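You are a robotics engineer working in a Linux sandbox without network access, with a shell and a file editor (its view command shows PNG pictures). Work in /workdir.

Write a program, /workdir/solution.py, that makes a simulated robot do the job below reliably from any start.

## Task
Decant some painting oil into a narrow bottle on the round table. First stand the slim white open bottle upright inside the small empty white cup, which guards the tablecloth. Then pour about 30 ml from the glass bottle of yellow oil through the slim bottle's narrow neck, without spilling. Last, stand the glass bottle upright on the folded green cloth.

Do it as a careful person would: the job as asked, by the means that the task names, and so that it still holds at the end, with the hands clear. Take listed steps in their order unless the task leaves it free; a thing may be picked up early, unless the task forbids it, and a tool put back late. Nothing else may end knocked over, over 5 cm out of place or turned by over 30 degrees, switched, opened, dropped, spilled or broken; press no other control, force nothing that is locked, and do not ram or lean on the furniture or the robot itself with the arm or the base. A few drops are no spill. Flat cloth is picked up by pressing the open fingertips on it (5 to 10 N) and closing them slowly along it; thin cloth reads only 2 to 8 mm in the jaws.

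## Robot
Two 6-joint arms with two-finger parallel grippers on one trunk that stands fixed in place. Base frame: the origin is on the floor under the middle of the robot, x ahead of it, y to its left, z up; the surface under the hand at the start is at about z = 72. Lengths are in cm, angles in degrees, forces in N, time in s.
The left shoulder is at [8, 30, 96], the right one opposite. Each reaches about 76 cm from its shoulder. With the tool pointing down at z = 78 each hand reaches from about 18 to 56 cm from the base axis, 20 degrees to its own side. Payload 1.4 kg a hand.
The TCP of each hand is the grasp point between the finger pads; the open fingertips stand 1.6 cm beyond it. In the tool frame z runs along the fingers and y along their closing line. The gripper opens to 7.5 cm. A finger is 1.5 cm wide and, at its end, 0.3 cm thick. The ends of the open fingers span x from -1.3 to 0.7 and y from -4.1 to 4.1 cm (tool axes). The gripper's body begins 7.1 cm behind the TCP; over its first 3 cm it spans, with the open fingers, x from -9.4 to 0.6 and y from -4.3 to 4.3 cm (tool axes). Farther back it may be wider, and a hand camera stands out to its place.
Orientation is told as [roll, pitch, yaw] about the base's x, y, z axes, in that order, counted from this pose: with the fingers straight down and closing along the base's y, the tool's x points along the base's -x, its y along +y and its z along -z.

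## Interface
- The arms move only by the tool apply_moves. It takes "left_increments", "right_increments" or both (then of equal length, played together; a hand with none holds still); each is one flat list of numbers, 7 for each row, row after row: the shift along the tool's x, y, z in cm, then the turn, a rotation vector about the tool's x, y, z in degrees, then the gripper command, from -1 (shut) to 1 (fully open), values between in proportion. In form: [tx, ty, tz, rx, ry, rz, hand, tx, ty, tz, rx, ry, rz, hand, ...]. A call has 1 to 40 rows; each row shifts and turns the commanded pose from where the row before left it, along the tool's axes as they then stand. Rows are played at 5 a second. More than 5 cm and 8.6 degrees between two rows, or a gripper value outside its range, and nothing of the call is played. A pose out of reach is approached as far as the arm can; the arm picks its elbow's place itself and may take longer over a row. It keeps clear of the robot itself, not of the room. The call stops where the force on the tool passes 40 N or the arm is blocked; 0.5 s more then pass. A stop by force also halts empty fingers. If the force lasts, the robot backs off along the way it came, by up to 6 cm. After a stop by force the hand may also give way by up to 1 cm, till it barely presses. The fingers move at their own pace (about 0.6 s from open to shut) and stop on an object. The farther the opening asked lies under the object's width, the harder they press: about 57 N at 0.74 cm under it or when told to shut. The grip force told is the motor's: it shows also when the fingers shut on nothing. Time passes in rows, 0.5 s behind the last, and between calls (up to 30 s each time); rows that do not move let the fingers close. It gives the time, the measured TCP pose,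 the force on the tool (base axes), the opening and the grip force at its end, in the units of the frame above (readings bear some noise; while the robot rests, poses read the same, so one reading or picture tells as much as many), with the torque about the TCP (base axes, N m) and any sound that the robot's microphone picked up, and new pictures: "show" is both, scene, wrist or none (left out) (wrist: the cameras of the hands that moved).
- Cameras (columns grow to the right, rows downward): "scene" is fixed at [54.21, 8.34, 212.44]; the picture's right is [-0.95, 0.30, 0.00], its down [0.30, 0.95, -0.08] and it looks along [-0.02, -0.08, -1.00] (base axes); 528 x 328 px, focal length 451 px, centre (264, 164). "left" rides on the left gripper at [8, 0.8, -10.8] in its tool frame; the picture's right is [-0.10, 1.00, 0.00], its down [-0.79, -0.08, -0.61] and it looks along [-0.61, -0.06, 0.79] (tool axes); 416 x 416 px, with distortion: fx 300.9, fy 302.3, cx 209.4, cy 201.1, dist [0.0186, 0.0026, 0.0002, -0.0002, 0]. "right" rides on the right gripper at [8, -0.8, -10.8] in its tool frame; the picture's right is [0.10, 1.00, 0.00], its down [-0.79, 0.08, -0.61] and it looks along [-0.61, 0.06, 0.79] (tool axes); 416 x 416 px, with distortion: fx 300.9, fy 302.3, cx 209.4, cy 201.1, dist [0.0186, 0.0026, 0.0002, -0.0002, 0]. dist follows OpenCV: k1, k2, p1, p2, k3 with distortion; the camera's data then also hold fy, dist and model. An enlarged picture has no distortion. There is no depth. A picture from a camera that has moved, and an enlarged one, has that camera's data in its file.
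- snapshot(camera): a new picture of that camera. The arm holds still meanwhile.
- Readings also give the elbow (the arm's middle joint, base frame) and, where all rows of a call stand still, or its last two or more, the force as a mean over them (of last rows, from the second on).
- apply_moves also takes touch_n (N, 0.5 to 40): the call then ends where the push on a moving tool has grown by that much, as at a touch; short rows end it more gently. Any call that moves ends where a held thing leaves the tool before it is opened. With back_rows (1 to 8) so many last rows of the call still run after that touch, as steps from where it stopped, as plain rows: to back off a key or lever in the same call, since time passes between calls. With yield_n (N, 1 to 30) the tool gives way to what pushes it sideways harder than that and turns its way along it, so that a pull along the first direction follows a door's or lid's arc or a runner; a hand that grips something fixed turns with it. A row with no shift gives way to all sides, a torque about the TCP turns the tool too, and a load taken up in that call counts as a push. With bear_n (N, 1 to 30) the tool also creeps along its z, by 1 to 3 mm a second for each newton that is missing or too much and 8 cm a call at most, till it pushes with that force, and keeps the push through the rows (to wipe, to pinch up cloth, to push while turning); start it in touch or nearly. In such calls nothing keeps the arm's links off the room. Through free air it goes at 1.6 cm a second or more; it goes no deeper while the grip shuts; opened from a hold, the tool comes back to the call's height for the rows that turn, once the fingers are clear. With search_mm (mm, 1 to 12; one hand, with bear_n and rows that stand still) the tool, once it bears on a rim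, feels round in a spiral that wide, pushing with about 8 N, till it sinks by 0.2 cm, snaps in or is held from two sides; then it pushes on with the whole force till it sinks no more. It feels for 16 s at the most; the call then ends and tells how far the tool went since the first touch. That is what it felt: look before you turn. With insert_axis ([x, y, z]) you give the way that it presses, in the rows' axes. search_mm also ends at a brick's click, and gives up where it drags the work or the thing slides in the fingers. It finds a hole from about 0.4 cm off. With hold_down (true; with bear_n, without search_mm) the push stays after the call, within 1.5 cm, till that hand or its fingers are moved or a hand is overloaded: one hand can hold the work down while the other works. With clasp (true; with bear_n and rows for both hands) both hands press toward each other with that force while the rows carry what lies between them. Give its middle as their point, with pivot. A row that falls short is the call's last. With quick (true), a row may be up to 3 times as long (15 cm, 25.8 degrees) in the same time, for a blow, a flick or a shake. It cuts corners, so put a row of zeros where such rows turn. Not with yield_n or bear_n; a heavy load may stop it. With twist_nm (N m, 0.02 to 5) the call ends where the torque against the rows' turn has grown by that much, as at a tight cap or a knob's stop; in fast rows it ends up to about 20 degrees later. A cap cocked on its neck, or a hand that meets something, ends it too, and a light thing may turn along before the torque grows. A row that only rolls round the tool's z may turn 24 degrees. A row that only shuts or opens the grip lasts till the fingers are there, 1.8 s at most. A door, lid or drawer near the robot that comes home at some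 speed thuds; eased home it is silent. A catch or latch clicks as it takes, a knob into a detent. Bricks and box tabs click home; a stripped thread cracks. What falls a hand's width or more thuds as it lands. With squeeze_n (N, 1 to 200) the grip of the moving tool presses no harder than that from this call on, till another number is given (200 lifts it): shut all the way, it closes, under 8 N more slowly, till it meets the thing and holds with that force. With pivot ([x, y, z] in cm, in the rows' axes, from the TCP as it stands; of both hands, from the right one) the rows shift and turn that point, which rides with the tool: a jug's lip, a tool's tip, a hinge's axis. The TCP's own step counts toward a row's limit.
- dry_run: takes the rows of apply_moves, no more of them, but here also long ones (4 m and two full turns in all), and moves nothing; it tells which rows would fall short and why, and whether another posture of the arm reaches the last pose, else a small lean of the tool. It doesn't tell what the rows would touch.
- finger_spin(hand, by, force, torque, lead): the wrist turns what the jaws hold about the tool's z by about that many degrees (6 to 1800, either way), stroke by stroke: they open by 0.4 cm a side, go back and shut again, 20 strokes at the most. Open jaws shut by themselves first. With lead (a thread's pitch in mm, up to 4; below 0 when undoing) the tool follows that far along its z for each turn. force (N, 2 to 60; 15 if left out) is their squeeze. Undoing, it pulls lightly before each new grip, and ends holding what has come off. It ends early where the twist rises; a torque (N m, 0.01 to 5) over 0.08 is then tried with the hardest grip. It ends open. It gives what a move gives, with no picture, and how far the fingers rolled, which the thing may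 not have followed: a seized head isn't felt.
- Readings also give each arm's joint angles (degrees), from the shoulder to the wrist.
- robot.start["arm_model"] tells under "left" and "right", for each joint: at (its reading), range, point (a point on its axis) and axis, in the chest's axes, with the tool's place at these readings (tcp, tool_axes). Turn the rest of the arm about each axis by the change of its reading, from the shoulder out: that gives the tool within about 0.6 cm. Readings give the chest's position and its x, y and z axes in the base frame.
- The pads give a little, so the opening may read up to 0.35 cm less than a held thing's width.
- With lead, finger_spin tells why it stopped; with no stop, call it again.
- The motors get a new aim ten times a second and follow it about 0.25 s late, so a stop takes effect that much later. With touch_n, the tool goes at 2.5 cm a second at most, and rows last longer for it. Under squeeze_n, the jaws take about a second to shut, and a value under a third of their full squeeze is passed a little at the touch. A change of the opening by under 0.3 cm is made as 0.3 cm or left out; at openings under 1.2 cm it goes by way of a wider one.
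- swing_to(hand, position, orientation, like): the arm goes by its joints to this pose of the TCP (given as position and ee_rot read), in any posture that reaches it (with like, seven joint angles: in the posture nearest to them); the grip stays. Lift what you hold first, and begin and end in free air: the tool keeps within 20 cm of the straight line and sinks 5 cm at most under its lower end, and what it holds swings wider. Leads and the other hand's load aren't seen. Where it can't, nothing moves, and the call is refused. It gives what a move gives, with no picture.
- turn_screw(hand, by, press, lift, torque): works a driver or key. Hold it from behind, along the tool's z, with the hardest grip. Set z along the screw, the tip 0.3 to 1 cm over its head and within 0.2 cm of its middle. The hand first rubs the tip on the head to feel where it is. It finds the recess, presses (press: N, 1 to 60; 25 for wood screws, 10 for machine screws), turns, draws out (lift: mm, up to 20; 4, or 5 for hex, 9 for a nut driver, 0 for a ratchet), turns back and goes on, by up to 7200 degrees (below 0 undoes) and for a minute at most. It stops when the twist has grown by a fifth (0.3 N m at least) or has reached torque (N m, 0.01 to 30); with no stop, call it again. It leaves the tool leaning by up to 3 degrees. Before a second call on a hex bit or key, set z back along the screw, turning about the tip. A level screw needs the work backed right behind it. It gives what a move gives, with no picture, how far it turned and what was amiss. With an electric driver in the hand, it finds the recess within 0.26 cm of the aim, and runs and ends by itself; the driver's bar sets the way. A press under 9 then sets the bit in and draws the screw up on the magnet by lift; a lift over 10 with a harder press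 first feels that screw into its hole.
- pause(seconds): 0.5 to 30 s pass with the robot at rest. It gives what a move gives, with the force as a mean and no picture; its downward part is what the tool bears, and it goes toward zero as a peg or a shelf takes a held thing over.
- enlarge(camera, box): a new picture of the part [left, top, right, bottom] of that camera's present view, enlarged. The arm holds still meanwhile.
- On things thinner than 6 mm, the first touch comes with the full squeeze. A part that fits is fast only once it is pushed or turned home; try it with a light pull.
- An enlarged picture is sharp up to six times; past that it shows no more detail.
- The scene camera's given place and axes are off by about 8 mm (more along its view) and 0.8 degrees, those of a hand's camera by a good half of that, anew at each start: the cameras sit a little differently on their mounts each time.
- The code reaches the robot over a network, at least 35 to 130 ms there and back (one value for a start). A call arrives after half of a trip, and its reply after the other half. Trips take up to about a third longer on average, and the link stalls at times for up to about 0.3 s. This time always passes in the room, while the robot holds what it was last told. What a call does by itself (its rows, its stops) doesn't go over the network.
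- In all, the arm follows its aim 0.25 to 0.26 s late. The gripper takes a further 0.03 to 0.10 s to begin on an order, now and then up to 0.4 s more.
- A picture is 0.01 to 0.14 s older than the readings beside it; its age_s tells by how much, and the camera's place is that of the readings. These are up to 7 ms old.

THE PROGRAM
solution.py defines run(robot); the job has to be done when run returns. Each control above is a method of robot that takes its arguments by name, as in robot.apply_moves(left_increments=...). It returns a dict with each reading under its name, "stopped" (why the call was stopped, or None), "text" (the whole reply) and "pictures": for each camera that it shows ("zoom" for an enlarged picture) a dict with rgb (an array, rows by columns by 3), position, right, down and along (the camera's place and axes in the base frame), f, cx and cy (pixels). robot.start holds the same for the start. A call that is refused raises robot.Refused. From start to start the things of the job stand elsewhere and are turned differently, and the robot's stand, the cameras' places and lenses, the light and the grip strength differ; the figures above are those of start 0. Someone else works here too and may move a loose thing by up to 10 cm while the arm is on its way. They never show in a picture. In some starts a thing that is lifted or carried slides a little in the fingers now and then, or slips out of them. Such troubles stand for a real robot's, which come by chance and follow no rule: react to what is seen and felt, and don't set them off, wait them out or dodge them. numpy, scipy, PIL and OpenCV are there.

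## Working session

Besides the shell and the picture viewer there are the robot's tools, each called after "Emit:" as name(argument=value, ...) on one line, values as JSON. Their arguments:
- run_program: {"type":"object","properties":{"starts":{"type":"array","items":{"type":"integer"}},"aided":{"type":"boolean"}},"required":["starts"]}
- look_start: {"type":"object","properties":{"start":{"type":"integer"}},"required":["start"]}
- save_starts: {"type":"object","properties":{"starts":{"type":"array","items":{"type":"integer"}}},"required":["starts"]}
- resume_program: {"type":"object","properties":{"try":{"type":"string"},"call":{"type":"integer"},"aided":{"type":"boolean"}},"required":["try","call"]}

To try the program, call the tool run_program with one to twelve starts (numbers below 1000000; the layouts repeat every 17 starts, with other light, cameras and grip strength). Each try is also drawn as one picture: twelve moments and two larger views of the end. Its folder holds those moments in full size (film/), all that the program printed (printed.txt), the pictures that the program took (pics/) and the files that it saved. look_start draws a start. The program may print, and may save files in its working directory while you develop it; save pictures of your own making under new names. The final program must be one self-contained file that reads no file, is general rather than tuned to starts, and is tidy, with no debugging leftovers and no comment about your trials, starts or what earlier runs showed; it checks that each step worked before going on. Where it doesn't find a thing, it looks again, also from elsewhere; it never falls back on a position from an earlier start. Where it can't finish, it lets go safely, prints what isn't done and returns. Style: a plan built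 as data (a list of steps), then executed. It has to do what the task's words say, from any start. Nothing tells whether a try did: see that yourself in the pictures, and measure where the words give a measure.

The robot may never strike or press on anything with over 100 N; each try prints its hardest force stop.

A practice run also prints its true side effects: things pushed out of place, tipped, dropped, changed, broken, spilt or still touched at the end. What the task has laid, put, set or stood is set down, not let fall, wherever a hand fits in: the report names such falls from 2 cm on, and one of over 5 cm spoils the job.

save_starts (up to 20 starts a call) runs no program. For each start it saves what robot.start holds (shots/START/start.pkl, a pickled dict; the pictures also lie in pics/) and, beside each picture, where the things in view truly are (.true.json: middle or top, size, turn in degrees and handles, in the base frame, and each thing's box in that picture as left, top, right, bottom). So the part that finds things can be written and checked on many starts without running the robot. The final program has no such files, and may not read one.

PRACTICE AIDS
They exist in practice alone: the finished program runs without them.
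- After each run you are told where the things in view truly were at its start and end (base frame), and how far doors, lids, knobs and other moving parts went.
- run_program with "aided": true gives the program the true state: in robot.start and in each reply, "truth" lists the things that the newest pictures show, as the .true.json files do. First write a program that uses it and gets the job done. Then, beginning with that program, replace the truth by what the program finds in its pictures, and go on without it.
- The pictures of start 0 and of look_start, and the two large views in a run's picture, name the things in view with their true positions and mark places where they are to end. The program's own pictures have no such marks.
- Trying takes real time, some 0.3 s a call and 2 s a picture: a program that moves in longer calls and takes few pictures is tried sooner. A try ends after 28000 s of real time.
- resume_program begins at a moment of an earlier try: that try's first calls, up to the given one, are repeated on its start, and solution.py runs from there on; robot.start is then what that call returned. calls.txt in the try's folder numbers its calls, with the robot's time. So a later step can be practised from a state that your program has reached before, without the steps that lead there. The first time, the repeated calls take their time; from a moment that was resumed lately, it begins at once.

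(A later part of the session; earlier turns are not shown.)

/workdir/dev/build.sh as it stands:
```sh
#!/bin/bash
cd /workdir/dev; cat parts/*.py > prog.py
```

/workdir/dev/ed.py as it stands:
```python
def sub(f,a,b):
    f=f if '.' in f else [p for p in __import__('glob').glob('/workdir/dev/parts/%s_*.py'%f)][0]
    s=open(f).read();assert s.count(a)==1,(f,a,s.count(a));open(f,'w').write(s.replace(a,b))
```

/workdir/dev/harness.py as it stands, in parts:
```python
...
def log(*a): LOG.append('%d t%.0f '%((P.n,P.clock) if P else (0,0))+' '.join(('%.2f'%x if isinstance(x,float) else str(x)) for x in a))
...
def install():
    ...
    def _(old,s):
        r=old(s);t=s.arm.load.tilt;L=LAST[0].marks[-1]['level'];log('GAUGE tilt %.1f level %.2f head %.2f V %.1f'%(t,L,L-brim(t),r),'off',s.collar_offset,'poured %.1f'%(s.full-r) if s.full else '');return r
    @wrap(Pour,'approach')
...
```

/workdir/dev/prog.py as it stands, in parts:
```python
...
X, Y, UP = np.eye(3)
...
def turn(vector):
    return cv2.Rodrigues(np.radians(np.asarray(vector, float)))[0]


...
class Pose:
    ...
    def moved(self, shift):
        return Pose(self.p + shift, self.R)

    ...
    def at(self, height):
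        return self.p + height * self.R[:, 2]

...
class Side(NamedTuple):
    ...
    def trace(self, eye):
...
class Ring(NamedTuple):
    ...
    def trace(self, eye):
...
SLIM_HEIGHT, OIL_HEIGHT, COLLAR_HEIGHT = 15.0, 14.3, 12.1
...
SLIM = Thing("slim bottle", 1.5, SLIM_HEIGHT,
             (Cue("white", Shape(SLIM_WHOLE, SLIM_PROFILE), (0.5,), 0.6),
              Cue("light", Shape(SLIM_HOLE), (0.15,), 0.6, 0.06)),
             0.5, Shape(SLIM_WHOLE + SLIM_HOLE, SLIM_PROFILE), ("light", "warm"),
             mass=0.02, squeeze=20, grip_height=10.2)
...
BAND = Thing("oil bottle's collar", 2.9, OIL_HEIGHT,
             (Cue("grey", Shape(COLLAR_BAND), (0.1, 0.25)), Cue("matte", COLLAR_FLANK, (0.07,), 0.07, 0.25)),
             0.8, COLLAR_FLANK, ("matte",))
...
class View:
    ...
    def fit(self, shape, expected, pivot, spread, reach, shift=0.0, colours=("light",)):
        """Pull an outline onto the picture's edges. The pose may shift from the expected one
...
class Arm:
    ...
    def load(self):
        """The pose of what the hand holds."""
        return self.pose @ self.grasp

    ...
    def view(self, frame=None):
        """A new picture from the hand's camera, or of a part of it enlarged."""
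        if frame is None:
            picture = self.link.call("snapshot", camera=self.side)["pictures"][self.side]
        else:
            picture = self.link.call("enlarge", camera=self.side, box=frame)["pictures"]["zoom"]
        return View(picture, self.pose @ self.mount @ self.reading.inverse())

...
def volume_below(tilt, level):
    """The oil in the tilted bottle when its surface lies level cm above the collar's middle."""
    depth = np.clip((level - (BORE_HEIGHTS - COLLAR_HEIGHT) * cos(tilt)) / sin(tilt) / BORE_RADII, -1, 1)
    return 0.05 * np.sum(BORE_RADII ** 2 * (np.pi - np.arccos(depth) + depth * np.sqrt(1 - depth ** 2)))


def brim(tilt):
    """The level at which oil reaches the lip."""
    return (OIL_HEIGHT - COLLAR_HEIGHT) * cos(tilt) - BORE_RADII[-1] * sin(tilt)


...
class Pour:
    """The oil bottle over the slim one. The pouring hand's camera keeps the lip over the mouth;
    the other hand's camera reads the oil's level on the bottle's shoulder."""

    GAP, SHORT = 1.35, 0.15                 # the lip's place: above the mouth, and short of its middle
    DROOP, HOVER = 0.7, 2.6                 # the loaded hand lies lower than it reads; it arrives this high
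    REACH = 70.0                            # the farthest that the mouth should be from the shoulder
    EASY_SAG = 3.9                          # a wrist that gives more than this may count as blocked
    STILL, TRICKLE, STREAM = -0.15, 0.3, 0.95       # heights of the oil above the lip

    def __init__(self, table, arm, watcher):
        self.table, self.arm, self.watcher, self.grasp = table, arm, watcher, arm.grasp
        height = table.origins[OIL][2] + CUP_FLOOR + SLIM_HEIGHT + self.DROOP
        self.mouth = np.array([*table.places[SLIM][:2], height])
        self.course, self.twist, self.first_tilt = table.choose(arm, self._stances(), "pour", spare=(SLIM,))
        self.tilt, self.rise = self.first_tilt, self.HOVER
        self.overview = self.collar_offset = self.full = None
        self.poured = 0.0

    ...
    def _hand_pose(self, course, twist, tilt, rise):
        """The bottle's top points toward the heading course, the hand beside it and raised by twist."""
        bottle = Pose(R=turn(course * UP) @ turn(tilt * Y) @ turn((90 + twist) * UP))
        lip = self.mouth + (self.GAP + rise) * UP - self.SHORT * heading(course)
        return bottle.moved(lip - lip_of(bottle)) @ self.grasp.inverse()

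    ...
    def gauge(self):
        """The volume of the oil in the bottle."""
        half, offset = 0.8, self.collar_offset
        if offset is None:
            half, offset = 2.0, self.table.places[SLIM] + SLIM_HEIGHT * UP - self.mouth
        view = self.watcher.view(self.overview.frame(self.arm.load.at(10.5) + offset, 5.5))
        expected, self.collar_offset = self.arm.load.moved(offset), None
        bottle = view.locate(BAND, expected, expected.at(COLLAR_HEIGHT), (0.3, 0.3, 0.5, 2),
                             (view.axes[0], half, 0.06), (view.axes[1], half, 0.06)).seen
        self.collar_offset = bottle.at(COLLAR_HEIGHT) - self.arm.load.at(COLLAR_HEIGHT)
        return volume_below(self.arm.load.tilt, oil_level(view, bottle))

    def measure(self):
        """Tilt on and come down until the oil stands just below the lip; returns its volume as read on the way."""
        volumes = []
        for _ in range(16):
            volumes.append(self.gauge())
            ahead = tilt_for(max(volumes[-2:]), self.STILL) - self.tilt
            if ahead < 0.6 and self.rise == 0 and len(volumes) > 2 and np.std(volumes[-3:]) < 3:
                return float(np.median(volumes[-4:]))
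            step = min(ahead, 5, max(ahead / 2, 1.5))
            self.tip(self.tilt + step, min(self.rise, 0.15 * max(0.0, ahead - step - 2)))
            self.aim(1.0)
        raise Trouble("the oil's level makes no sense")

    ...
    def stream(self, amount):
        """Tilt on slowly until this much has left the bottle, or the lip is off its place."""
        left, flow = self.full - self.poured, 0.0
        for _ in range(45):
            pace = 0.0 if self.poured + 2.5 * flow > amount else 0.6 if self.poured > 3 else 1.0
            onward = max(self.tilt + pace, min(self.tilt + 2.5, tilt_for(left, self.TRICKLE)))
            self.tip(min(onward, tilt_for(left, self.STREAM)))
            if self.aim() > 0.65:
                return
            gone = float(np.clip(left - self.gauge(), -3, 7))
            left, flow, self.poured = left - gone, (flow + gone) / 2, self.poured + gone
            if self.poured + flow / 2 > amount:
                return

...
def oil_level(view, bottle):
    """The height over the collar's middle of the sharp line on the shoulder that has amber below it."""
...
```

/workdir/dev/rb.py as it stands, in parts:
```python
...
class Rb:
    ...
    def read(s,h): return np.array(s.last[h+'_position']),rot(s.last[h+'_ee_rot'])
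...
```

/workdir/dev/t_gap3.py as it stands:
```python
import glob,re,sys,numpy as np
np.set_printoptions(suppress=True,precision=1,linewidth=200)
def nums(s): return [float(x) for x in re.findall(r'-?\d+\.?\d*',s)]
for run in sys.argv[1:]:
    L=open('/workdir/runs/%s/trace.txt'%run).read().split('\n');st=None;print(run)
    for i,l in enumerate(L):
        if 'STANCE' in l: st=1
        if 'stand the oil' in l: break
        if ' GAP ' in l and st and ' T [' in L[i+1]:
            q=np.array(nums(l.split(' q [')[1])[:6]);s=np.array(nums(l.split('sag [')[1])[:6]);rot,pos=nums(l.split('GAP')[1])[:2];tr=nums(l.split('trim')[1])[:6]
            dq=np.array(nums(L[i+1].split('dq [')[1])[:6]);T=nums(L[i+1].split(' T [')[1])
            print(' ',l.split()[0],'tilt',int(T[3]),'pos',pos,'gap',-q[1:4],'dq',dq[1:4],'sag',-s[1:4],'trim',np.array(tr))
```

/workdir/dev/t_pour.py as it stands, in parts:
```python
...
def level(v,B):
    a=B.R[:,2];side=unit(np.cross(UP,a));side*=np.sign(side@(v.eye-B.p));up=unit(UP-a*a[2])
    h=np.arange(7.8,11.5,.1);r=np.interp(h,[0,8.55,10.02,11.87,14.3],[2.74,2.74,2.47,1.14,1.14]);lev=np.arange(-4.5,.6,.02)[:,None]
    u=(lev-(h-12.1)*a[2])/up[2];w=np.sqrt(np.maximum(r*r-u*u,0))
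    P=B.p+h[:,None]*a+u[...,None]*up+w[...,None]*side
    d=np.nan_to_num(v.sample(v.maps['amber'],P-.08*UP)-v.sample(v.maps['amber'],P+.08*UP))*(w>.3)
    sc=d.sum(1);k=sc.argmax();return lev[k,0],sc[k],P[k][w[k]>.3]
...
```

```bash
cd /workdir/dev; cat > /tmp/e.py <<'E'
from ed import sub
sub('f','''    STILL, TRICKLE''','''    COLLAR_LEAN = 1.0                       # the collar's outline looks this much more tilted than the bottle is
    STILL, TRICKLE''')
sub('f','''        self.mouth = np.array([*table.places[SLIM][:2], height])
''','''        self.mouth = np.array([*table.places[SLIM][:2], height])
        self.leans, self.lean = [], 0.0     # how much more the watcher finds the bottle tilted than the hand has it
''')
sub('f','''turn(tilt * Y) @ turn((90 + twist) * UP))''','''turn((tilt - self.lean) * Y) @ turn((90 + twist) * UP))''')
sub('f','''        """The volume of the oil in the bottle."""
''','''        """The bottle's tilt as the hand has it, and the oil's level."""
''')
sub('f','''        return volume_below(self.arm.load.tilt, oil_level(view, bottle))

''','''        if self.full is None:
            self.learn_lean(view, self.arm.load.moved(self.collar_offset))
        return self.arm.load.tilt, oil_level(view, bottle)

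    def learn_lean(self, view, bottle):
        found = view.fit(BAND.shape, bottle, bottle.at(COLLAR_HEIGHT), (0.3, 0.3, 0.3, 8), 0.15, colours=BAND.colours)
        self.leans.append(found.seen.tilt - self.COLLAR_LEAN - bottle.tilt)
        self.lean = float(np.clip(np.median(self.leans), -2, 2))

    def volume(self, tilt, level):
        return volume_below(tilt + self.lean, level)

''')
sub('f','''        volumes = []
        for _ in range(16):
            volumes.append(self.gauge())
''','''        readings = []
        for _ in range(16):
            readings.append(self.gauge())
            volumes = [self.volume(*reading) for reading in readings]
''')
sub('f','''left - self.gauge()''','''left - self.volume(*self.gauge())''')
sub('harness.py','''r=old(s);t=s.arm.load.tilt;L=LAST[0].marks[-1]['level'];log('GAUGE tilt %.1f level %.2f head %.2f V %.1f'%(t,L,L-brim(t),r),'off',s.collar_offset,'poured %.1f'%(s.full-r) if s.full else '');return r''','''r0=old(s);r=s.volume(*r0);t=r0[0]+s.lean;L=r0[1];log('GAUGE tilt %.1f level %.2f head %.2f V %.1f'%(t,L,L-brim(t),r),'off',s.collar_offset,'poured %.1f'%(s.full-r) if s.full else 'lean %.2f %.2f'%(s.leans[-1],s.lean));return r0''')
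E
PYTHONPATH=.:$PYTHONPATH python /tmp/e.py; ./build.sh; awk 'length>120' prog.py; python -c "import prog,harness"; python t_gap3.py 050_start120 050_start239 050_start165| cut -c1-150; python - <<'E'
import glob,re,numpy as np
np.set_printoptions(suppress=True,precision=2,linewidth=200)
def nums(s): return [float(x) for x in re.findall(r'-?\d+\.?\d*',s)]
for pat in ('039','040','041','047','049','050'):
    rows=[]
    for f in sorted(glob.glob('/workdir/runs/%s_*/trace.txt'%pat)):
        L=open(f).read().split('\n');on=0;a=[];tr=[]
        for l in L:
            if 'GAUGE' in l and 'poured' in l: on=1
            if 'stand the oil' in l: break
            if on and 'AIM gap' in l: a.append(nums(l.split('gap')[1])[:3])
            if on and ' GAP ' in l: tr.append(nums(l.split('trim')[1])[:6])
        if len(a)>8: a=np.array(a)[:10];rows.append([*np.sqrt((a[:,:2]-[-.15,0])**2).mean(0),a[:,2].std(),*np.min(tr[:10],0)])
    print(pat,len(rows),'mean|err| along, lateral, sd height, min trims',np.mean(rows,0))
E
```

```text
050_start120
  58 tilt 52 pos 3.8 gap [1.6 0.7 3.3] dq [0.9 0.1 0.5] sag [1.5 1.  3.6] trim [-0.1 -0.1 -0.2  0.  -0.1 -0.2]
  61 tilt 58 pos 3.9 gap [0.6 2.5 2.7] dq [-0.2  1.9 -0.5] sag [1.6 1.  3.7] trim [-0.4 -0.1 -0.5 -0.5 -0.1 -0.4]
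  64 tilt 63 pos 3.9 gap [1.  1.5 3.3] dq [0.3 0.9 0.2] sag [1.6 1.  3.9] trim [-0.2 -0.4 -0.2 -0.5 -0.7 -0.2]
  67 tilt 66 pos 3.9 gap [1.5 0.8 3.2] dq [ 0.8  0.3 -0.1] sag [1.6 1.  3.9] trim [-0.4 -0.7 -0.3 -0.5 -1.2 -0.3]
  70 tilt 67 pos 3.3 gap [0.5 1.4 3.4] dq [-0.3  0.8  0.2] sag [1.6 1.  3.9] trim [-0.9 -0.8 -0.3 -0.8 -1.4 -0.3]
  73 tilt 69 pos 3.5 gap [0.9 0.9 3.9] dq [0.2 0.3 0.5] sag [1.6 1.  3.9] trim [-0.7 -1.  -0.4 -0.7 -1.9 -0.4]
  77 tilt 72 pos 3.1 gap [1.  0.4 3.5] dq [ 0.2 -0.1  0. ] sag [1.6 1.  4. ] trim [-0.8 -1.2 -0.7 -0.8 -2.  -0.5]
  80 tilt 74 pos 3.2 gap [0.9 0.6 3.8] dq [0.1 0.1 0.2] sag [1.6 1.  4. ] trim [-0.9 -1.2 -0.8 -0.9 -1.9 -0.5]
  83 tilt 75 pos 2.9 gap [0.7 0.5 3.8] dq [ 0.  -0.1  0.2] sag [1.6 1.  4. ] trim [-1.  -1.2 -0.9 -0.9 -2.  -0.6]
  86 tilt 75 pos 3.3 gap [0.8 0.8 3.7] dq [0.1 0.2 0. ] sag [1.6 1.  4. ] trim [-1.  -1.2 -1.  -0.9 -1.9 -0.6]
  89 tilt 76 pos 2.3 gap [0.2 0.7 3.6] dq [-0.6  0.1 -0.1] sag [1.6 1.  4.1] trim [-1.  -1.2 -1.  -0.9 -1.9 -0.6]
  92 tilt 77 pos 3.1 gap [0.9 0.4 3.8] dq [ 0.2 -0.2  0.1] sag [1.6 1.  4.1] trim [-0.7 -1.2 -0.9 -0.8 -1.9 -0.6]
  95 tilt 78 pos 3.0 gap [1.  0.2 3.7] dq [ 0.2 -0.3 -0.1] sag [1.6 1.  4.1] trim [-0.7 -1.1 -1.  -0.9 -1.8 -0.6]
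  98 tilt 79 pos 2.8 gap [0.9 0.2 3.6] dq [ 0.2 -0.4 -0.2] sag [1.6 1.1 4.1] trim [-0.9 -1.  -1.  -1.  -1.6 -0.6]
  101 tilt 78 pos 2.7 gap [ 1.3 -1.1  5. ] dq [ 0.5 -1.7  1.3] sag [1.6 1.  4.1] trim [-1.  -0.9 -0.9 -1.  -1.3 -0.6]
  104 tilt 78 pos 2.8 gap [0.5 0.4 4.2] dq [-0.2 -0.2 -0. ] sag [1.6 1.  4.1] trim [-1.3 -0.6 -1.2 -1.2 -0.7 -1.2]
  107 tilt 79 pos 2.9 gap [0.9 0.1 4. ] dq [ 0.1 -0.5 -0.2] sag [1.6 1.1 4.1] trim [-1.2 -0.5 -1.1 -1.1 -0.6 -1.2]
  110 tilt 80 pos 2.8 gap [0.6 0.7 3.4] dq [-0.2  0.1 -0.7] sag [1.6 1.1 4.1] trim [-1.2 -0.4 -1.  -1.1 -0.4 -1.1]
  113 tilt 70 pos 2.8 gap [1.  0.2 3.5] dq [ 0.2 -0.4 -0.1] sag [1.6 1.  3.9] trim [-1.1 -0.4 -0.6 -1.1 -0.4 -0.9]
  116 tilt 73 pos 2.5 gap [0.1 1.1 3.2] dq [-0.6  0.5 -0.4] sag [1.6 1.  4. ] trim [-1.1 -0.2 -0.6 -1.2 -0.3 -0.8]
  119 tilt 74 pos 2.9 gap [0.3 1.3 3.2] dq [-0.4  0.7 -0.2] sag [1.6 1.  4. ] trim [-0.8 -0.4 -0.3 -1.  -0.6 -0.7]
  122 tilt 76 pos 3.0 gap [0.6 1.  3.3] dq [-0.1  0.4 -0. ] sag [1.6 1.  4. ] trim [-0.6 -0.6 -0.2 -0.9 -1.  -0.7]
  125 tilt 53 pos 3.0 gap [0.7 1.  3.1] dq [-0.   0.5  0.2] sag [1.6 1.  3.7] trim [-0.5 -0.8 -0.2 -0.8 -1.2 -0.7]
050_start239
  58 tilt 53 pos 3.5 gap [1.1 1.2 3. ] dq [0.4 0.6 0.6] sag [1.6 1.  3.6] trim [-0.  -0.3  0.1  0.  -0.3  0.3]
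  61 tilt 57 pos 4.1 gap [1.3 1.4 3.1] dq [0.6 0.9 0.5] sag [1.6 1.  3.7] trim [-0.1 -0.7 -0.3 -0.2 -0.5  0.1]
  64 tilt 63 pos 3.9 gap [0.6 2.  3.4] dq [-0.1  1.4  0.5] sag [1.6 1.  3.8] trim [-0.5 -1.  -0.6 -0.4 -1.  -0. ]
  67 tilt 67 pos 3.1 gap [0.9 0.5 3.6] dq [ 0.2 -0.   0.5] sag [1.6 1.  3.9] trim [-0.4 -1.3 -0.9 -0.3 -1.6 -0.2]
  70 tilt 69 pos 3.1 gap [0.7 1.  3.5] dq [-0.1  0.4  0.2] sag [1.6 1.  3.9] trim [-0.5 -1.2 -1.2 -0.4 -1.6 -0.3]
  73 tilt 70 pos 3.4 gap [1.  0.7 3.8] dq [0.2 0.1 0.4] sag [1.6 1.  4. ] trim [-0.4 -1.4 -1.3 -0.3 -1.9 -0.4]
  77 tilt 73 pos 3.5 gap [0.8 0.9 3.9] dq [0.1 0.3 0.4] sag [1.6 1.  4. ] trim [-0.6 -1.4 -1.5 -0.4 -1.9 -0.5]
  80 tilt 75 pos 3.2 gap [1.  0.3 4. ] dq [ 0.3 -0.3  0.3] sag [1.6 1.  4. ] trim [-0.7 -1.5 -1.8 -0.5 -2.1 -0.6]
  83 tilt 76 pos 2.9 gap [1. 0. 4.] dq [ 0.2 -0.6  0.2] sag [1.6 1.  4.1] trim [-0.8 -1.4 -2.  -0.5 -2.  -0.7]
  86 tilt 77 pos 3.2 gap [0.5 1.5 3.1] dq [-0.3  0.9 -0.8] sag [1.6 1.  4.1] trim [-1.  -1.2 -2.1 -0.6 -1.6 -0.8]
  89 tilt 77 pos 3.3 gap [0.6 1.3 3.6] dq [-0.2  0.7 -0. ] sag [1.6 1.  4.1] trim [-0.8 -1.5 -1.6 -0.5 -2.2 -0.6]
  92 tilt 78 pos 3.1 gap [0.7 1.1 3. ] dq [ 0.   0.5 -0.7] sag [1.6 1.  4.1] trim [-0.8 -1.9 -1.6 -0.4 -2.4 -0.6]
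  95 tilt 78 pos 4.1 gap [0.6 2.2 3.4] dq [-0.2  1.6 -0. ] sag [1.6 1.  4.1] trim [-0.8 -2.2 -1.2 -0.4 -2.5 -0.3]
  98 tilt 79 pos 3.4 gap [0.9 1.3 3. ] dq [ 0.1  0.7 -0.5] sag [1.6 1.  4.1] trim [-0.7 -2.5 -1.2 -0.4 -2.5 -0.3]
  101 tilt 80 pos 2.3 gap [ 0.6 -0.1  3.8] dq [-0.1 -0.7  0.5] sag [1.6 1.  4.1] trim [-0.7 -2.5 -0.9 -0.4 -2.5 -0.2]
  104 tilt 80 pos 3.4 gap [1.1 0.5 3.9] dq [ 0.4 -0.1  0.4] sag [1.6 1.  4.1] trim [-0.6 -2.1 -1.3 -0.3 -2.3 -0.4]
  107 tilt 80 pos 3.3 gap [0.9 1.2 2.7] dq [ 0.1  0.7 -0.9] sag [1.6 1.  4.1] trim [-0.7 -2.1 -1.5 -0.6 -2.2 -0.5]
  110 tilt 70 pos 2.8 gap [ 0.9 -0.   4. ] dq [ 0.2 -0.6  0.8] sag [1.6 1.  4. ] trim [-0.8 -2.3 -1.  -0.6 -2.5 -0.2]
  113 tilt 73 pos 2.5 gap [0.5 0.5 3.5] dq [-0.2 -0.1 -0.2] sag [1.6 1.  4. ] trim [-0.8 -1.9 -1.2 -0.7 -2.3 -0.7]
  116 tilt 73 pos 2.7 gap [0.5 1.1 2.7] dq [-0.2  0.5 -1. ] sag [1.6 1.  4. ] trim [-0.7 -1.9 -1.1 -0.7 -2.2 -0.6]
  119 tilt 77 pos 2.7 gap [0.6 0.7 3.1] dq [-0.1  0.1 -0.3] sag [1.6 1.  4. ] trim [-0.5 -2.  -0.5 -0.6 -2.5 -0.3]
  122 tilt 53 pos 3.7 gap [0.9 1.9 2.7] dq [ 0.1  1.3 -0.2] sag [1.5 1.  3.6] trim [-0.5 -2.1 -0.3 -0.6 -2.5 -0.3]
050_start165
  58 tilt 52 pos 3.2 gap [1.1 0.8 3.1] dq [0.4 0.3 1.1] sag [1.5 1.  3.4] trim [-0.2 -0.   0.4 -0.1 -0.2 -0.1]
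  61 tilt 57 pos 2.6 gap [0.8 0.2 3.7] dq [ 0.1 -0.4  0.9] sag [1.5 1.  3.5] trim [-0.3 -0.1 -0.2 -0.4 -0.4 -0.4]
  64 tilt 62 pos 2.9 gap [0.6 0.8 3.6] dq [-0.1  0.3  0.2] sag [1.5 1.  3.7] trim [-0.4  0.  -0.7 -0.4 -0.2 -0.7]
  67 tilt 67 pos 3.0 gap [0.9 0.6 3.5] dq [ 0.2  0.  -0.1] sag [1.5 1.  3.8] trim [-0.3 -0.1 -0.8 -0.4 -0.3 -0.8]
  70 tilt 70 pos 3.1 gap [0.7 0.8 3.6] dq [0.  0.3 0. ] sag [1.5 1.  3.8] trim [-0.4 -0.1 -0.8 -0.4 -0.3 -0.7]
  73 tilt 72 pos 3.0 gap [0.5 0.9 3.8] dq [-0.2  0.3  0.1] sag [1.5 1.  3.9] trim [-0.4 -0.2 -0.8 -0.4 -0.5 -0.7]
  76 tilt 73 pos 3.1 gap [0.8 0.8 3.6] dq [ 0.   0.3 -0.1] sag [1.5 1.  3.9] trim [-0.3 -0.3 -0.9 -0.4 -0.7 -0.8]
  80 tilt 76 pos 3.0 gap [0.8 0.4 3.8] dq [ 0.1 -0.1  0. ] sag [1.5 1.  3.9] trim [-0.4 -0.3 -0.8 -0.4 -0.8 -0.8]
  83 tilt 77 pos 3.0 gap [ 1.2 -0.3  4.3] dq [ 0.5 -0.8  0.5] sag [1.5 1.  4. ] trim [-0.4 -0.3 -0.8 -0.4 -0.8 -0.8]
  86 tilt 77 pos 3.1 gap [0.9 0.3 4.1] dq [ 0.2 -0.3  0.1] sag [1.5 1.  4. ] trim [-0.7 -0.  -1.2 -0.6 -0.3 -0.9]
  89 tilt 78 pos 3.0 gap [0.6 0.8 3.8] dq [-0.1  0.3 -0.2] sag [1.5 1.  4. ] trim [-0.9  0.  -1.2 -0.6 -0.1 -1. ]
  92 tilt 79 pos 2.7 gap [0.7 0.1 4. ] dq [-0.  -0.4  0.1] sag [1.5 1.  4. ] trim [-0.8 -0.1 -1.1 -0.6 -0.3 -0.9]
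  95 tilt 80 pos 2.6 gap [0.6 0.3 3.7] dq [-0.1 -0.  -0.3] sag [1.5 1.  4. ] trim [-0.8  0.2 -1.2 -0.6 -0.2 -0.9]
  98 tilt 80 pos 3.0 gap [0.9 0.4 3.7] dq [ 0.1  0.1 -0.1] sag [1.5 1.  4. ] trim [-0.7  0.2 -1.  -0.6 -0.1 -0.8]
  101 tilt 81 pos 2.7 gap [0.7 0.3 3.7] dq [-0.  -0.1 -0.1] sag [1.5 1.  4. ] trim [-0.7  0.2 -0.9 -0.6 -0.2 -0.8]
  104 tilt 82 pos 2.7 gap [0.7 0.4 3.4] dq [ 0.   0.1 -0.5] sag [1.5 1.  4. ] trim [-0.7  0.2 -0.8 -0.6 -0.1 -0.8]
  107 tilt 81 pos 2.8 gap [0.6 0.5 3.8] dq [-0.1  0.1  0.2] sag [1.5 1.  4. ] trim [-0.7  0.2 -0.6 -0.6 -0.1 -0.6]
  110 tilt 71 pos 2.9 gap [0.5 1.1 3. ] dq [-0.2  0.6 -0.5] sag [1.5 1.  3.9] trim [-0.7  0.2 -0.6 -0.5 -0.2 -0.7]
  113 tilt 74 pos 3.0 gap [0.4 1.7 2.5] dq [-0.3  1.1 -0.9] sag [1.5 1.  3.9] trim [-0.6 -0.2 -0.5 -0.4 -0.4 -0.5]
  116 tilt 75 pos 2.7 gap [0.5 0.9 3.3] dq [-0.2  0.3  0.4] sag [1.5 1.  3.9] trim [-0.5 -0.5  0.1 -0.3 -1.  -0.2]
  119 tilt 77 pos 2.7 gap [0.9 0.1 3.5] dq [ 0.2 -0.4  0.4] sag [1.5 1.  4. ] trim [-0.3 -0.6 -0.2 -0.2 -1.1 -0.3]
  122 tilt 52 pos 2.3 gap [0.5 0.5 3.1] dq [-0.2 -0.1  0.3] sag [1.5 1.  3.4] trim [-0.4 -0.5 -0.4 -0.3 -0.9 -0.4]
039 12 mean|err| along, lateral, sd height, min trims [ 0.3   0.06  0.15 -0.43 -0.42 -0.88 -0.37 -0.71 -0.67]
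040 11 mean|err| along, lateral, sd height, min trims [ 0.11  0.08  0.18 -0.61 -0.51 -1.16 -0.44 -0.75 -0.75]
041 7 mean|err| along, lateral, sd height, min trims [ 0.09  0.08  0.18 -0.5  -0.31 -1.5  -0.43 -0.61 -0.96]
047 5 mean|err| along, lateral, sd height, min trims [ 0.09  0.08  0.25 -0.92 -1.28 -1.28 -1.04 -1.74 -0.82]
049 6 mean|err| along, lateral, sd height, min trims [ 0.1   0.07  0.23 -0.92 -0.88 -2.18 -1.08 -1.62 -1.6 ]
050 6 mean|err| along, lateral, sd height, min trims [ 0.09  0.09  0.25 -1.23 -0.98 -1.38 -0.95 -1.53 -1.05]
```

```bash
cd /workdir; ls; ls dev; ls runs | tail -20; wc -l dev/prog.py solution.py; diff solution.py dev/prog.py
```

```text
dev
pics
runs
shots
solution.py
start0
__pycache__
brief.py
build.sh
draw.py
e1.py
e2.py
e3.py
e4.py
e5.py
e6.py
e7.py
e8.py
ed.py
extra_mover.txt
extra_resume.txt
fr.py
grid.py
gset.py
gz.py
harness.py
kin.py
m.png
m1.png
mont.py
multi.py
ov0.png
ov1.png
ov2.png
overview.py
parts
parts_v1
prog.py
prog_v1.py
rb.py
rect.py
replay.py
scan.py
show.py
sim.py
stub.py
t_arm.py
t_band.py
t_cloth.py
t_clut.py
t_col.py
t_col2.py
t_col3.py
t_col4.py
t_col5.py
t_col6.py
t_col7.py
t_colview.py
t_crop.py
t_dose.py
t_drops.py
t_fing.py
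t_first.py
t_first2.py
t_first3.py
t_front.py
t_g2.py
t_g3.py
t_g4.py
t_g5.py
t_g6.py
t_g7.py
t_g8.py
t_gap.py
t_gap2.py
t_gap3.py
t_gap4.py
t_gap5.py
t_gap6.py
t_gauge.py
t_grasp.py
t_harness.py
t_held.py
t_held2.py
t_left.py
t_level.py
t_mkcol.py
t_mount.py
t_near.py
t_near2.py
t_pour.py
t_put.py
t_reach.py
t_replay.py
t_route.py
t_scene.py
t_stance.py
t_stance2.py
t_stance3.py
t_stance4.py
t_stream.py
t_stream2.py
t_strip.py
t_swung.py
t_swung2.py
t_tilt.py
t_tilt2.py
t_tilt3.py
t_track.py
t_wide.py
t_z.py
t_zlim.py
t_zooms.py
vol.py
zoom.py
048_start220
048_start221
048_start222
048_start224
048_start226
048_start230
048_start231
048_start239
049_start120
049_start146
049_start163
049_start170
049_start205
049_start239
050_start120
050_start151
050_start165
050_start170
050_start205
050_start239
  1545 dev/prog.py
  1525 solution.py
  3070 total
681c681
<     def _sag(self, q):
---
>     def sag(self, q):
692c692
<         friction, sag, trim = self.FRICTION + self.mass * self.FRICTION_PER_KG, self._sag(q), self.trim
---
>         friction, sag, trim = self.FRICTION + self.mass * self.FRICTION_PER_KG, self.sag(q), self.trim
715c715
<                     self.command = self.chain(self.aim + 0.7 * self._sag(self.aim))[1]
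---
>                     self.command = self.chain(self.aim + 0.7 * self.sag(self.aim))[1]
1007a1008,1009
>     EASY_SAG = 3.9                          # a wrist that gives more than this may count as blocked
>     COLLAR_LEAN = 1.0                       # the collar's outline looks this much more tilted than the bottle is
1013a1016
>         self.leans, self.lean = [], 0.0     # how much more the watcher finds the bottle tilted than the hand has it
1020,1022c1023,1030
<         for course, twist, first in product(range(110, 200, 5), range(-5, 36, 5), (52, 58, 64)):
<             poses = [self._hand_pose(course, twist, *stage) for stage in ((first, self.HOVER), (70, 2), (90, 0))]
<             yield abs(twist - 5) / 80 + abs(course - 150) / 150 + (first - 52) / 40, poses, (course, twist, first)
---
>         """Best are those that spare the wrist and turn the bottle's shoulder to where the other hand can look."""
>         for course, twist in product(range(110, 200, 5), range(-5, 36, 5)):
>             later = [self._hand_pose(course, twist, 70, 2), self._hand_pose(course, twist, 90, 0)]
>             strain = max(0.0, abs(self.arm.sag(self.arm.joints(later[0]))[3]) - self.EASY_SAG)
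>             penalty = 1.5 * strain + abs(twist - 5) / 80 + max((course - 150) / 150, (150 - course) / 20)
>             for first in (52, 58, 64):
>                 poses = [self._hand_pose(course, twist, first, self.HOVER), *later]
>                 yield penalty + (first - 52) / 40, poses, (course, twist, first)
1026c1034
<         bottle = Pose(R=turn(course * UP) @ turn(tilt * Y) @ turn((90 + twist) * UP))
---
>         bottle = Pose(R=turn(course * UP) @ turn((tilt - self.lean) * Y) @ turn((90 + twist) * UP))
1077c1085
<         """The volume of the oil in the bottle."""
---
>         """The bottle's tilt as the hand has it, and the oil's level."""
1086c1094,1104
<         return volume_below(self.arm.load.tilt, oil_level(view, bottle))
---
>         if self.full is None:
>             self.learn_lean(view, self.arm.load.moved(self.collar_offset))
>         return self.arm.load.tilt, oil_level(view, bottle)
> 
>     def learn_lean(self, view, bottle):
>         found = view.fit(BAND.shape, bottle, bottle.at(COLLAR_HEIGHT), (0.3, 0.3, 0.3, 8), 0.15, colours=BAND.colours)
>         self.leans.append(found.seen.tilt - self.COLLAR_LEAN - bottle.tilt)
>         self.lean = float(np.clip(np.median(self.leans), -2, 2))
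> 
>     def volume(self, tilt, level):
>         return volume_below(tilt + self.lean, level)
1090c1108
<         volumes = []
---
>         readings = []
1092c1110,1111
<             volumes.append(self.gauge())
---
>             readings.append(self.gauge())
>             volumes = [self.volume(*reading) for reading in readings]
1117c1136
<             gone = float(np.clip(left - self.gauge(), -3, 7))
---
>             gone = float(np.clip(left - self.volume(*self.gauge()), -3, 7))
1469,1470c1488,1490
<                 if clearance > 0:
<                     arm.line(arm.pose_at(arm.aim).moved(clearance * UP), 0.8)
---
>                 lifted = arm.pose_at(arm.aim).moved(clearance * UP)
>                 if clearance > 0 and arm.slack(arm.joints(lifted)) > -3:
>                     arm.line(lifted, 0.8)
```

```bash
cd /workdir; sed -n 640,830p dev/prog.py; cat dev/stub.py; cat dev/build.sh
```

```text
        """Leave what is between the fingers, upward and back as far as the arm can."""
        start = self.pose_at(self.aim)
        for back, up in ((3, 8), (6, 5), (10, 0), (0, 8), (3, 3), (5, 0)):
            goal = backed(start, back).moved(up * UP)
            if self.slack(self.joints(goal)) > 0:
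                self.line(goal)
                return

    def close_on(self, thing, pose):
        self.grip = SHUT
        self._play([self.command] * 7, squeeze_n=thing.squeeze)
        if abs(self.opening - 2 * thing.radius) > 0.5:
            raise Trouble(f"the fingers missed the {thing.name}")
        self.held, self.mass, self.width, self.astray = thing, thing.mass, self.opening, False
        self.hold_at(pose)

    def hold_at(self, pose, square=True):
        """Note where the held thing is, its x axis turned toward the hand; square, it lies flat on the pads."""
        grasp = self.pose.inverse() @ pose
        axis = unit(grasp.R[:, 2] * [1, not square, 1])
        toward = unit(axis * axis[2] - UP)
        self.grasp = Pose(grasp.at(10) - 10 * axis, np.stack([toward, np.cross(axis, toward), axis], 1))

    def lower(self, drop):
        """Go down by about drop, and on in small steps until the held thing rests on something."""
        start = self.pose_at(self.aim)
        self.line(start.moved((1.2 - drop) * UP), 0.8)
        for beyond in np.arange(-0.8, 4.5, 0.4):
            before = self.pose.p[2]
            self.line(start.moved(-(drop + beyond) * UP), 0.2, learn=False)
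            height = self.pose.p[2]
            if height - self.pose_at(self.aim).p[2] > 0.7 and before - height < 0.15:
                self.mass = 0.0
                self.follow([self.joints(start.moved((height - start.p[2]) * UP))] * 3, learn=False)
                return
        raise Trouble(f"the {self.held.name} did not come to rest")

    def release(self):
        self.grip, self.held, self.mass = OPEN, None, 0.0
        self._play([self.command] * 5)

    def sag(self, q):
        """The angles by which the joints give under the load."""
        if not self.mass:
            return np.zeros(6)
        centre = self.bend @ self.grasp.at(0.4 * self.held.height)
        rise = [(self.chain(q + d)[1] @ centre - self.chain(q - d)[1] @ centre)[2] for d in np.eye(6) / 2]
        return np.degrees(9.81 * self.mass * np.degrees(rise) / 100 / self.STIFFNESS)

    def _lead(self, q, way=None):
        """The command that brings the joints to q, each turning back (-1) or forth (1). With no way it is
        one that just holds them there, friction helping the loaded ones, so the arm does not count as blocked."""
        friction, sag, trim = self.FRICTION + self.mass * self.FRICTION_PER_KG, self.sag(q), self.trim
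        if way is None:
            way, trim = -np.clip(sag / self.BRACED, -1, 1), np.sort(trim, 0)
            if self.mass > SLIM.mass:
                trim[:, 1:3] = np.maximum(trim[:, 1:3], 0)
        q = q + sag + way * friction + ((1 - way) * trim[0] + (1 + way) * trim[1]) / 2
        return self.chain(np.clip(q, self.LOW + 0.3, self.HIGH - 0.3))[1]

    def _play(self, commands, **options):
        rows = []
        for command in commands:
            for pose in self.command.path_to(command, 4.8, 8.3):
                step, self.command = self.command.inverse() @ pose, pose
                rows.append([*step.p, *turn_vector(step.R), self.grip])
        for first in range(0, len(rows), 40):
            increments = [float(value) for row in rows[first:first + 40] for value in row]
            reply = self.link.call("apply_moves", **{f"{self.side}_increments": increments}, show="none", **options)
            trouble = reply["stopped"] or ""
            if self.held and (self.opening < 0.7 * self.held.radius or "left the tool" in trouble):
                trouble, self.held, self.mass = f"the {self.held.name} slipped out", None, 0.0
            if trouble:
                self.aim = self.joints(self.pose)
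                if reply["stopped"]:
                    self.command = self.chain(self.aim + 0.7 * self.sag(self.aim))[1]
                raise Trouble(trouble)


# ---------------------------------------------------------------- the table: finding things and ways

class Table:
    """Knows where things stand, and moves the arms among them."""

    CENTRE = np.array([55.0, 2.0, TABLE])

    def __init__(self, robot):
        self.link = Link(robot)
        self.arms = self.left, self.right = Arm(self.link, "left"), Arm(self.link, "right")
        self.places = {}
        self.spots = {}             # where the scene camera last had each thing
        self.misses = {}            # from such a spot to where a hand found the thing
        self.offset = np.zeros(3)   # the one of these that the places go by
        self.marks = {}             # how well each thing matched when it was first found
        self.views = {}             # the overview in which each thing was last found
        self.doubts = []            # places where a close look did not confirm a thing
        self.unsure = set()
        self.nested = False         # the slim bottle is in the cup
        self.overview = View(robot.start["pictures"]["scene"])

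    def note(self, thing, place):
        if thing is CUP and self.nested:
            self.places[SLIM] = self.places[SLIM] + place - self.places[CUP]
        self.places[thing] = place
        self.unsure.discard(thing)

    def loose(self):
        """The things that stand on the table by themselves."""
        away = [arm.held for arm in self.arms] + [SLIM] * self.nested
        return [thing for thing in (OIL, CUP, SLIM, CLOTH) if thing not in away]

    def missing(self):
        return [thing for thing in self.loose() if thing not in self.places or thing in self.unsure]

    def survey(self):
        """Search the whole table for the missing things, from one view after another."""
        feet = grid(self.CENTRE, (X, 27, 0.5), (Y, 38, 0.5))
        for view, offset in self._overviews():
            for thing in self.missing():
                score, place = self._search(view, thing, feet, offset)
                if score > thing.enough:
                    self._spot(thing, place, view)
                    self.marks.setdefault(thing, score)
            if not self.missing():
                return
        raise Trouble(f"the {self.missing()[0].name} is not to be seen")

    def watch(self):
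        """Follow things that have been moved, as far as the scene camera shows them."""
        view = self.scene()
        for thing in self.loose():
            feet = grid([*(self.places[thing] - self.offset)[:2], TABLE], (X, 12, 0.5), (Y, 12, 0.5))
            score, place = self._search(view, thing, feet, self.offset)
            if score > max(thing.enough, 0.85 * self.marks[thing]):
                self._spot(thing, place, view)

    def anchor(self, thing):
        """A hand has measured this thing from close by: learn from it how far the scene camera is off."""
        miss = (self.places[thing] - self.spots[thing]) * [1, 1, 0]
        if np.linalg.norm(miss) < 4.5:
            self.misses[thing] = miss
            self.go_by(miss, thing)

    def go_by(self, offset, measured=None):
        for thing in set(self.loose()) - {measured}:
            self.note(thing, self.places[thing] + offset - self.offset)
        self.offset = offset

    def shifted(self, thing, place):
        """A hand has brought a thing to a new place."""
        self.places[thing], self.spots[thing] = place, place - self.offset

    def _spot(self, thing, place, view):
        self.note(thing, place)
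        self.spots[thing], self.views[thing] = place - self.offset, view

    def scene(self):
        return View(self.link.call("snapshot", camera="scene")["pictures"]["scene"])

    def _search(self, view, thing, feet, offset):
        """The best match among these places, those that a close look has not confirmed counting less."""
        scores, places, trust = view.match(thing, feet), feet + offset, np.ones(len(feet))
        for other in set(self.loose()) - set(self.missing()) - {thing}:
            if CLOTH not in (thing, other):
                scores[apart(places, self.places[other]) < 4.0] = 0
        for doubted, place in self.doubts:
            if doubted is thing and thing in self.unsure:
                trust[apart(places, place) < 4.5] *= 0.85
        best = np.argmax(scores + (scores > thing.enough) * trust * 10 * scores)
        return scores[best], places[best]

    def _overviews(self):
        yield self.scene(), self.offset
        free = [arm for arm in self.arms if not arm.held]
        for arm in free:
            self.park(arm)
        yield self.scene(), self.offset
        for arm in free:
            self.take_viewpoint(arm, self.CENTRE, 48, 50, dip=8)
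            view = arm.view()
            self.park(arm)
            yield view, np.zeros(3)

    def free_spots(self, place):
        """Pairs of a penalty and a spot of bare tablecloth near a place."""
        for spot in grid([*place[:2], TABLE], (X, 9, 3), (Y, 9, 3)):
            patch = grid(spot - self.offset, (X, 4, 0.5), (Y, 4, 0.5))
            covered = np.mean(self.overview.sample(self.overview.maps["solid"], patch))
            if covered < 0.05 and apart(spot, self.places[CLOTH]) > 15:
                yield 0.2 + apart(spot, place) / 15, spot

import sys
sys.path.insert(0,'/workdir/dev')
from harness import run
#!/bin/bash
cd /workdir/dev; cat parts/*.py > prog.py
```

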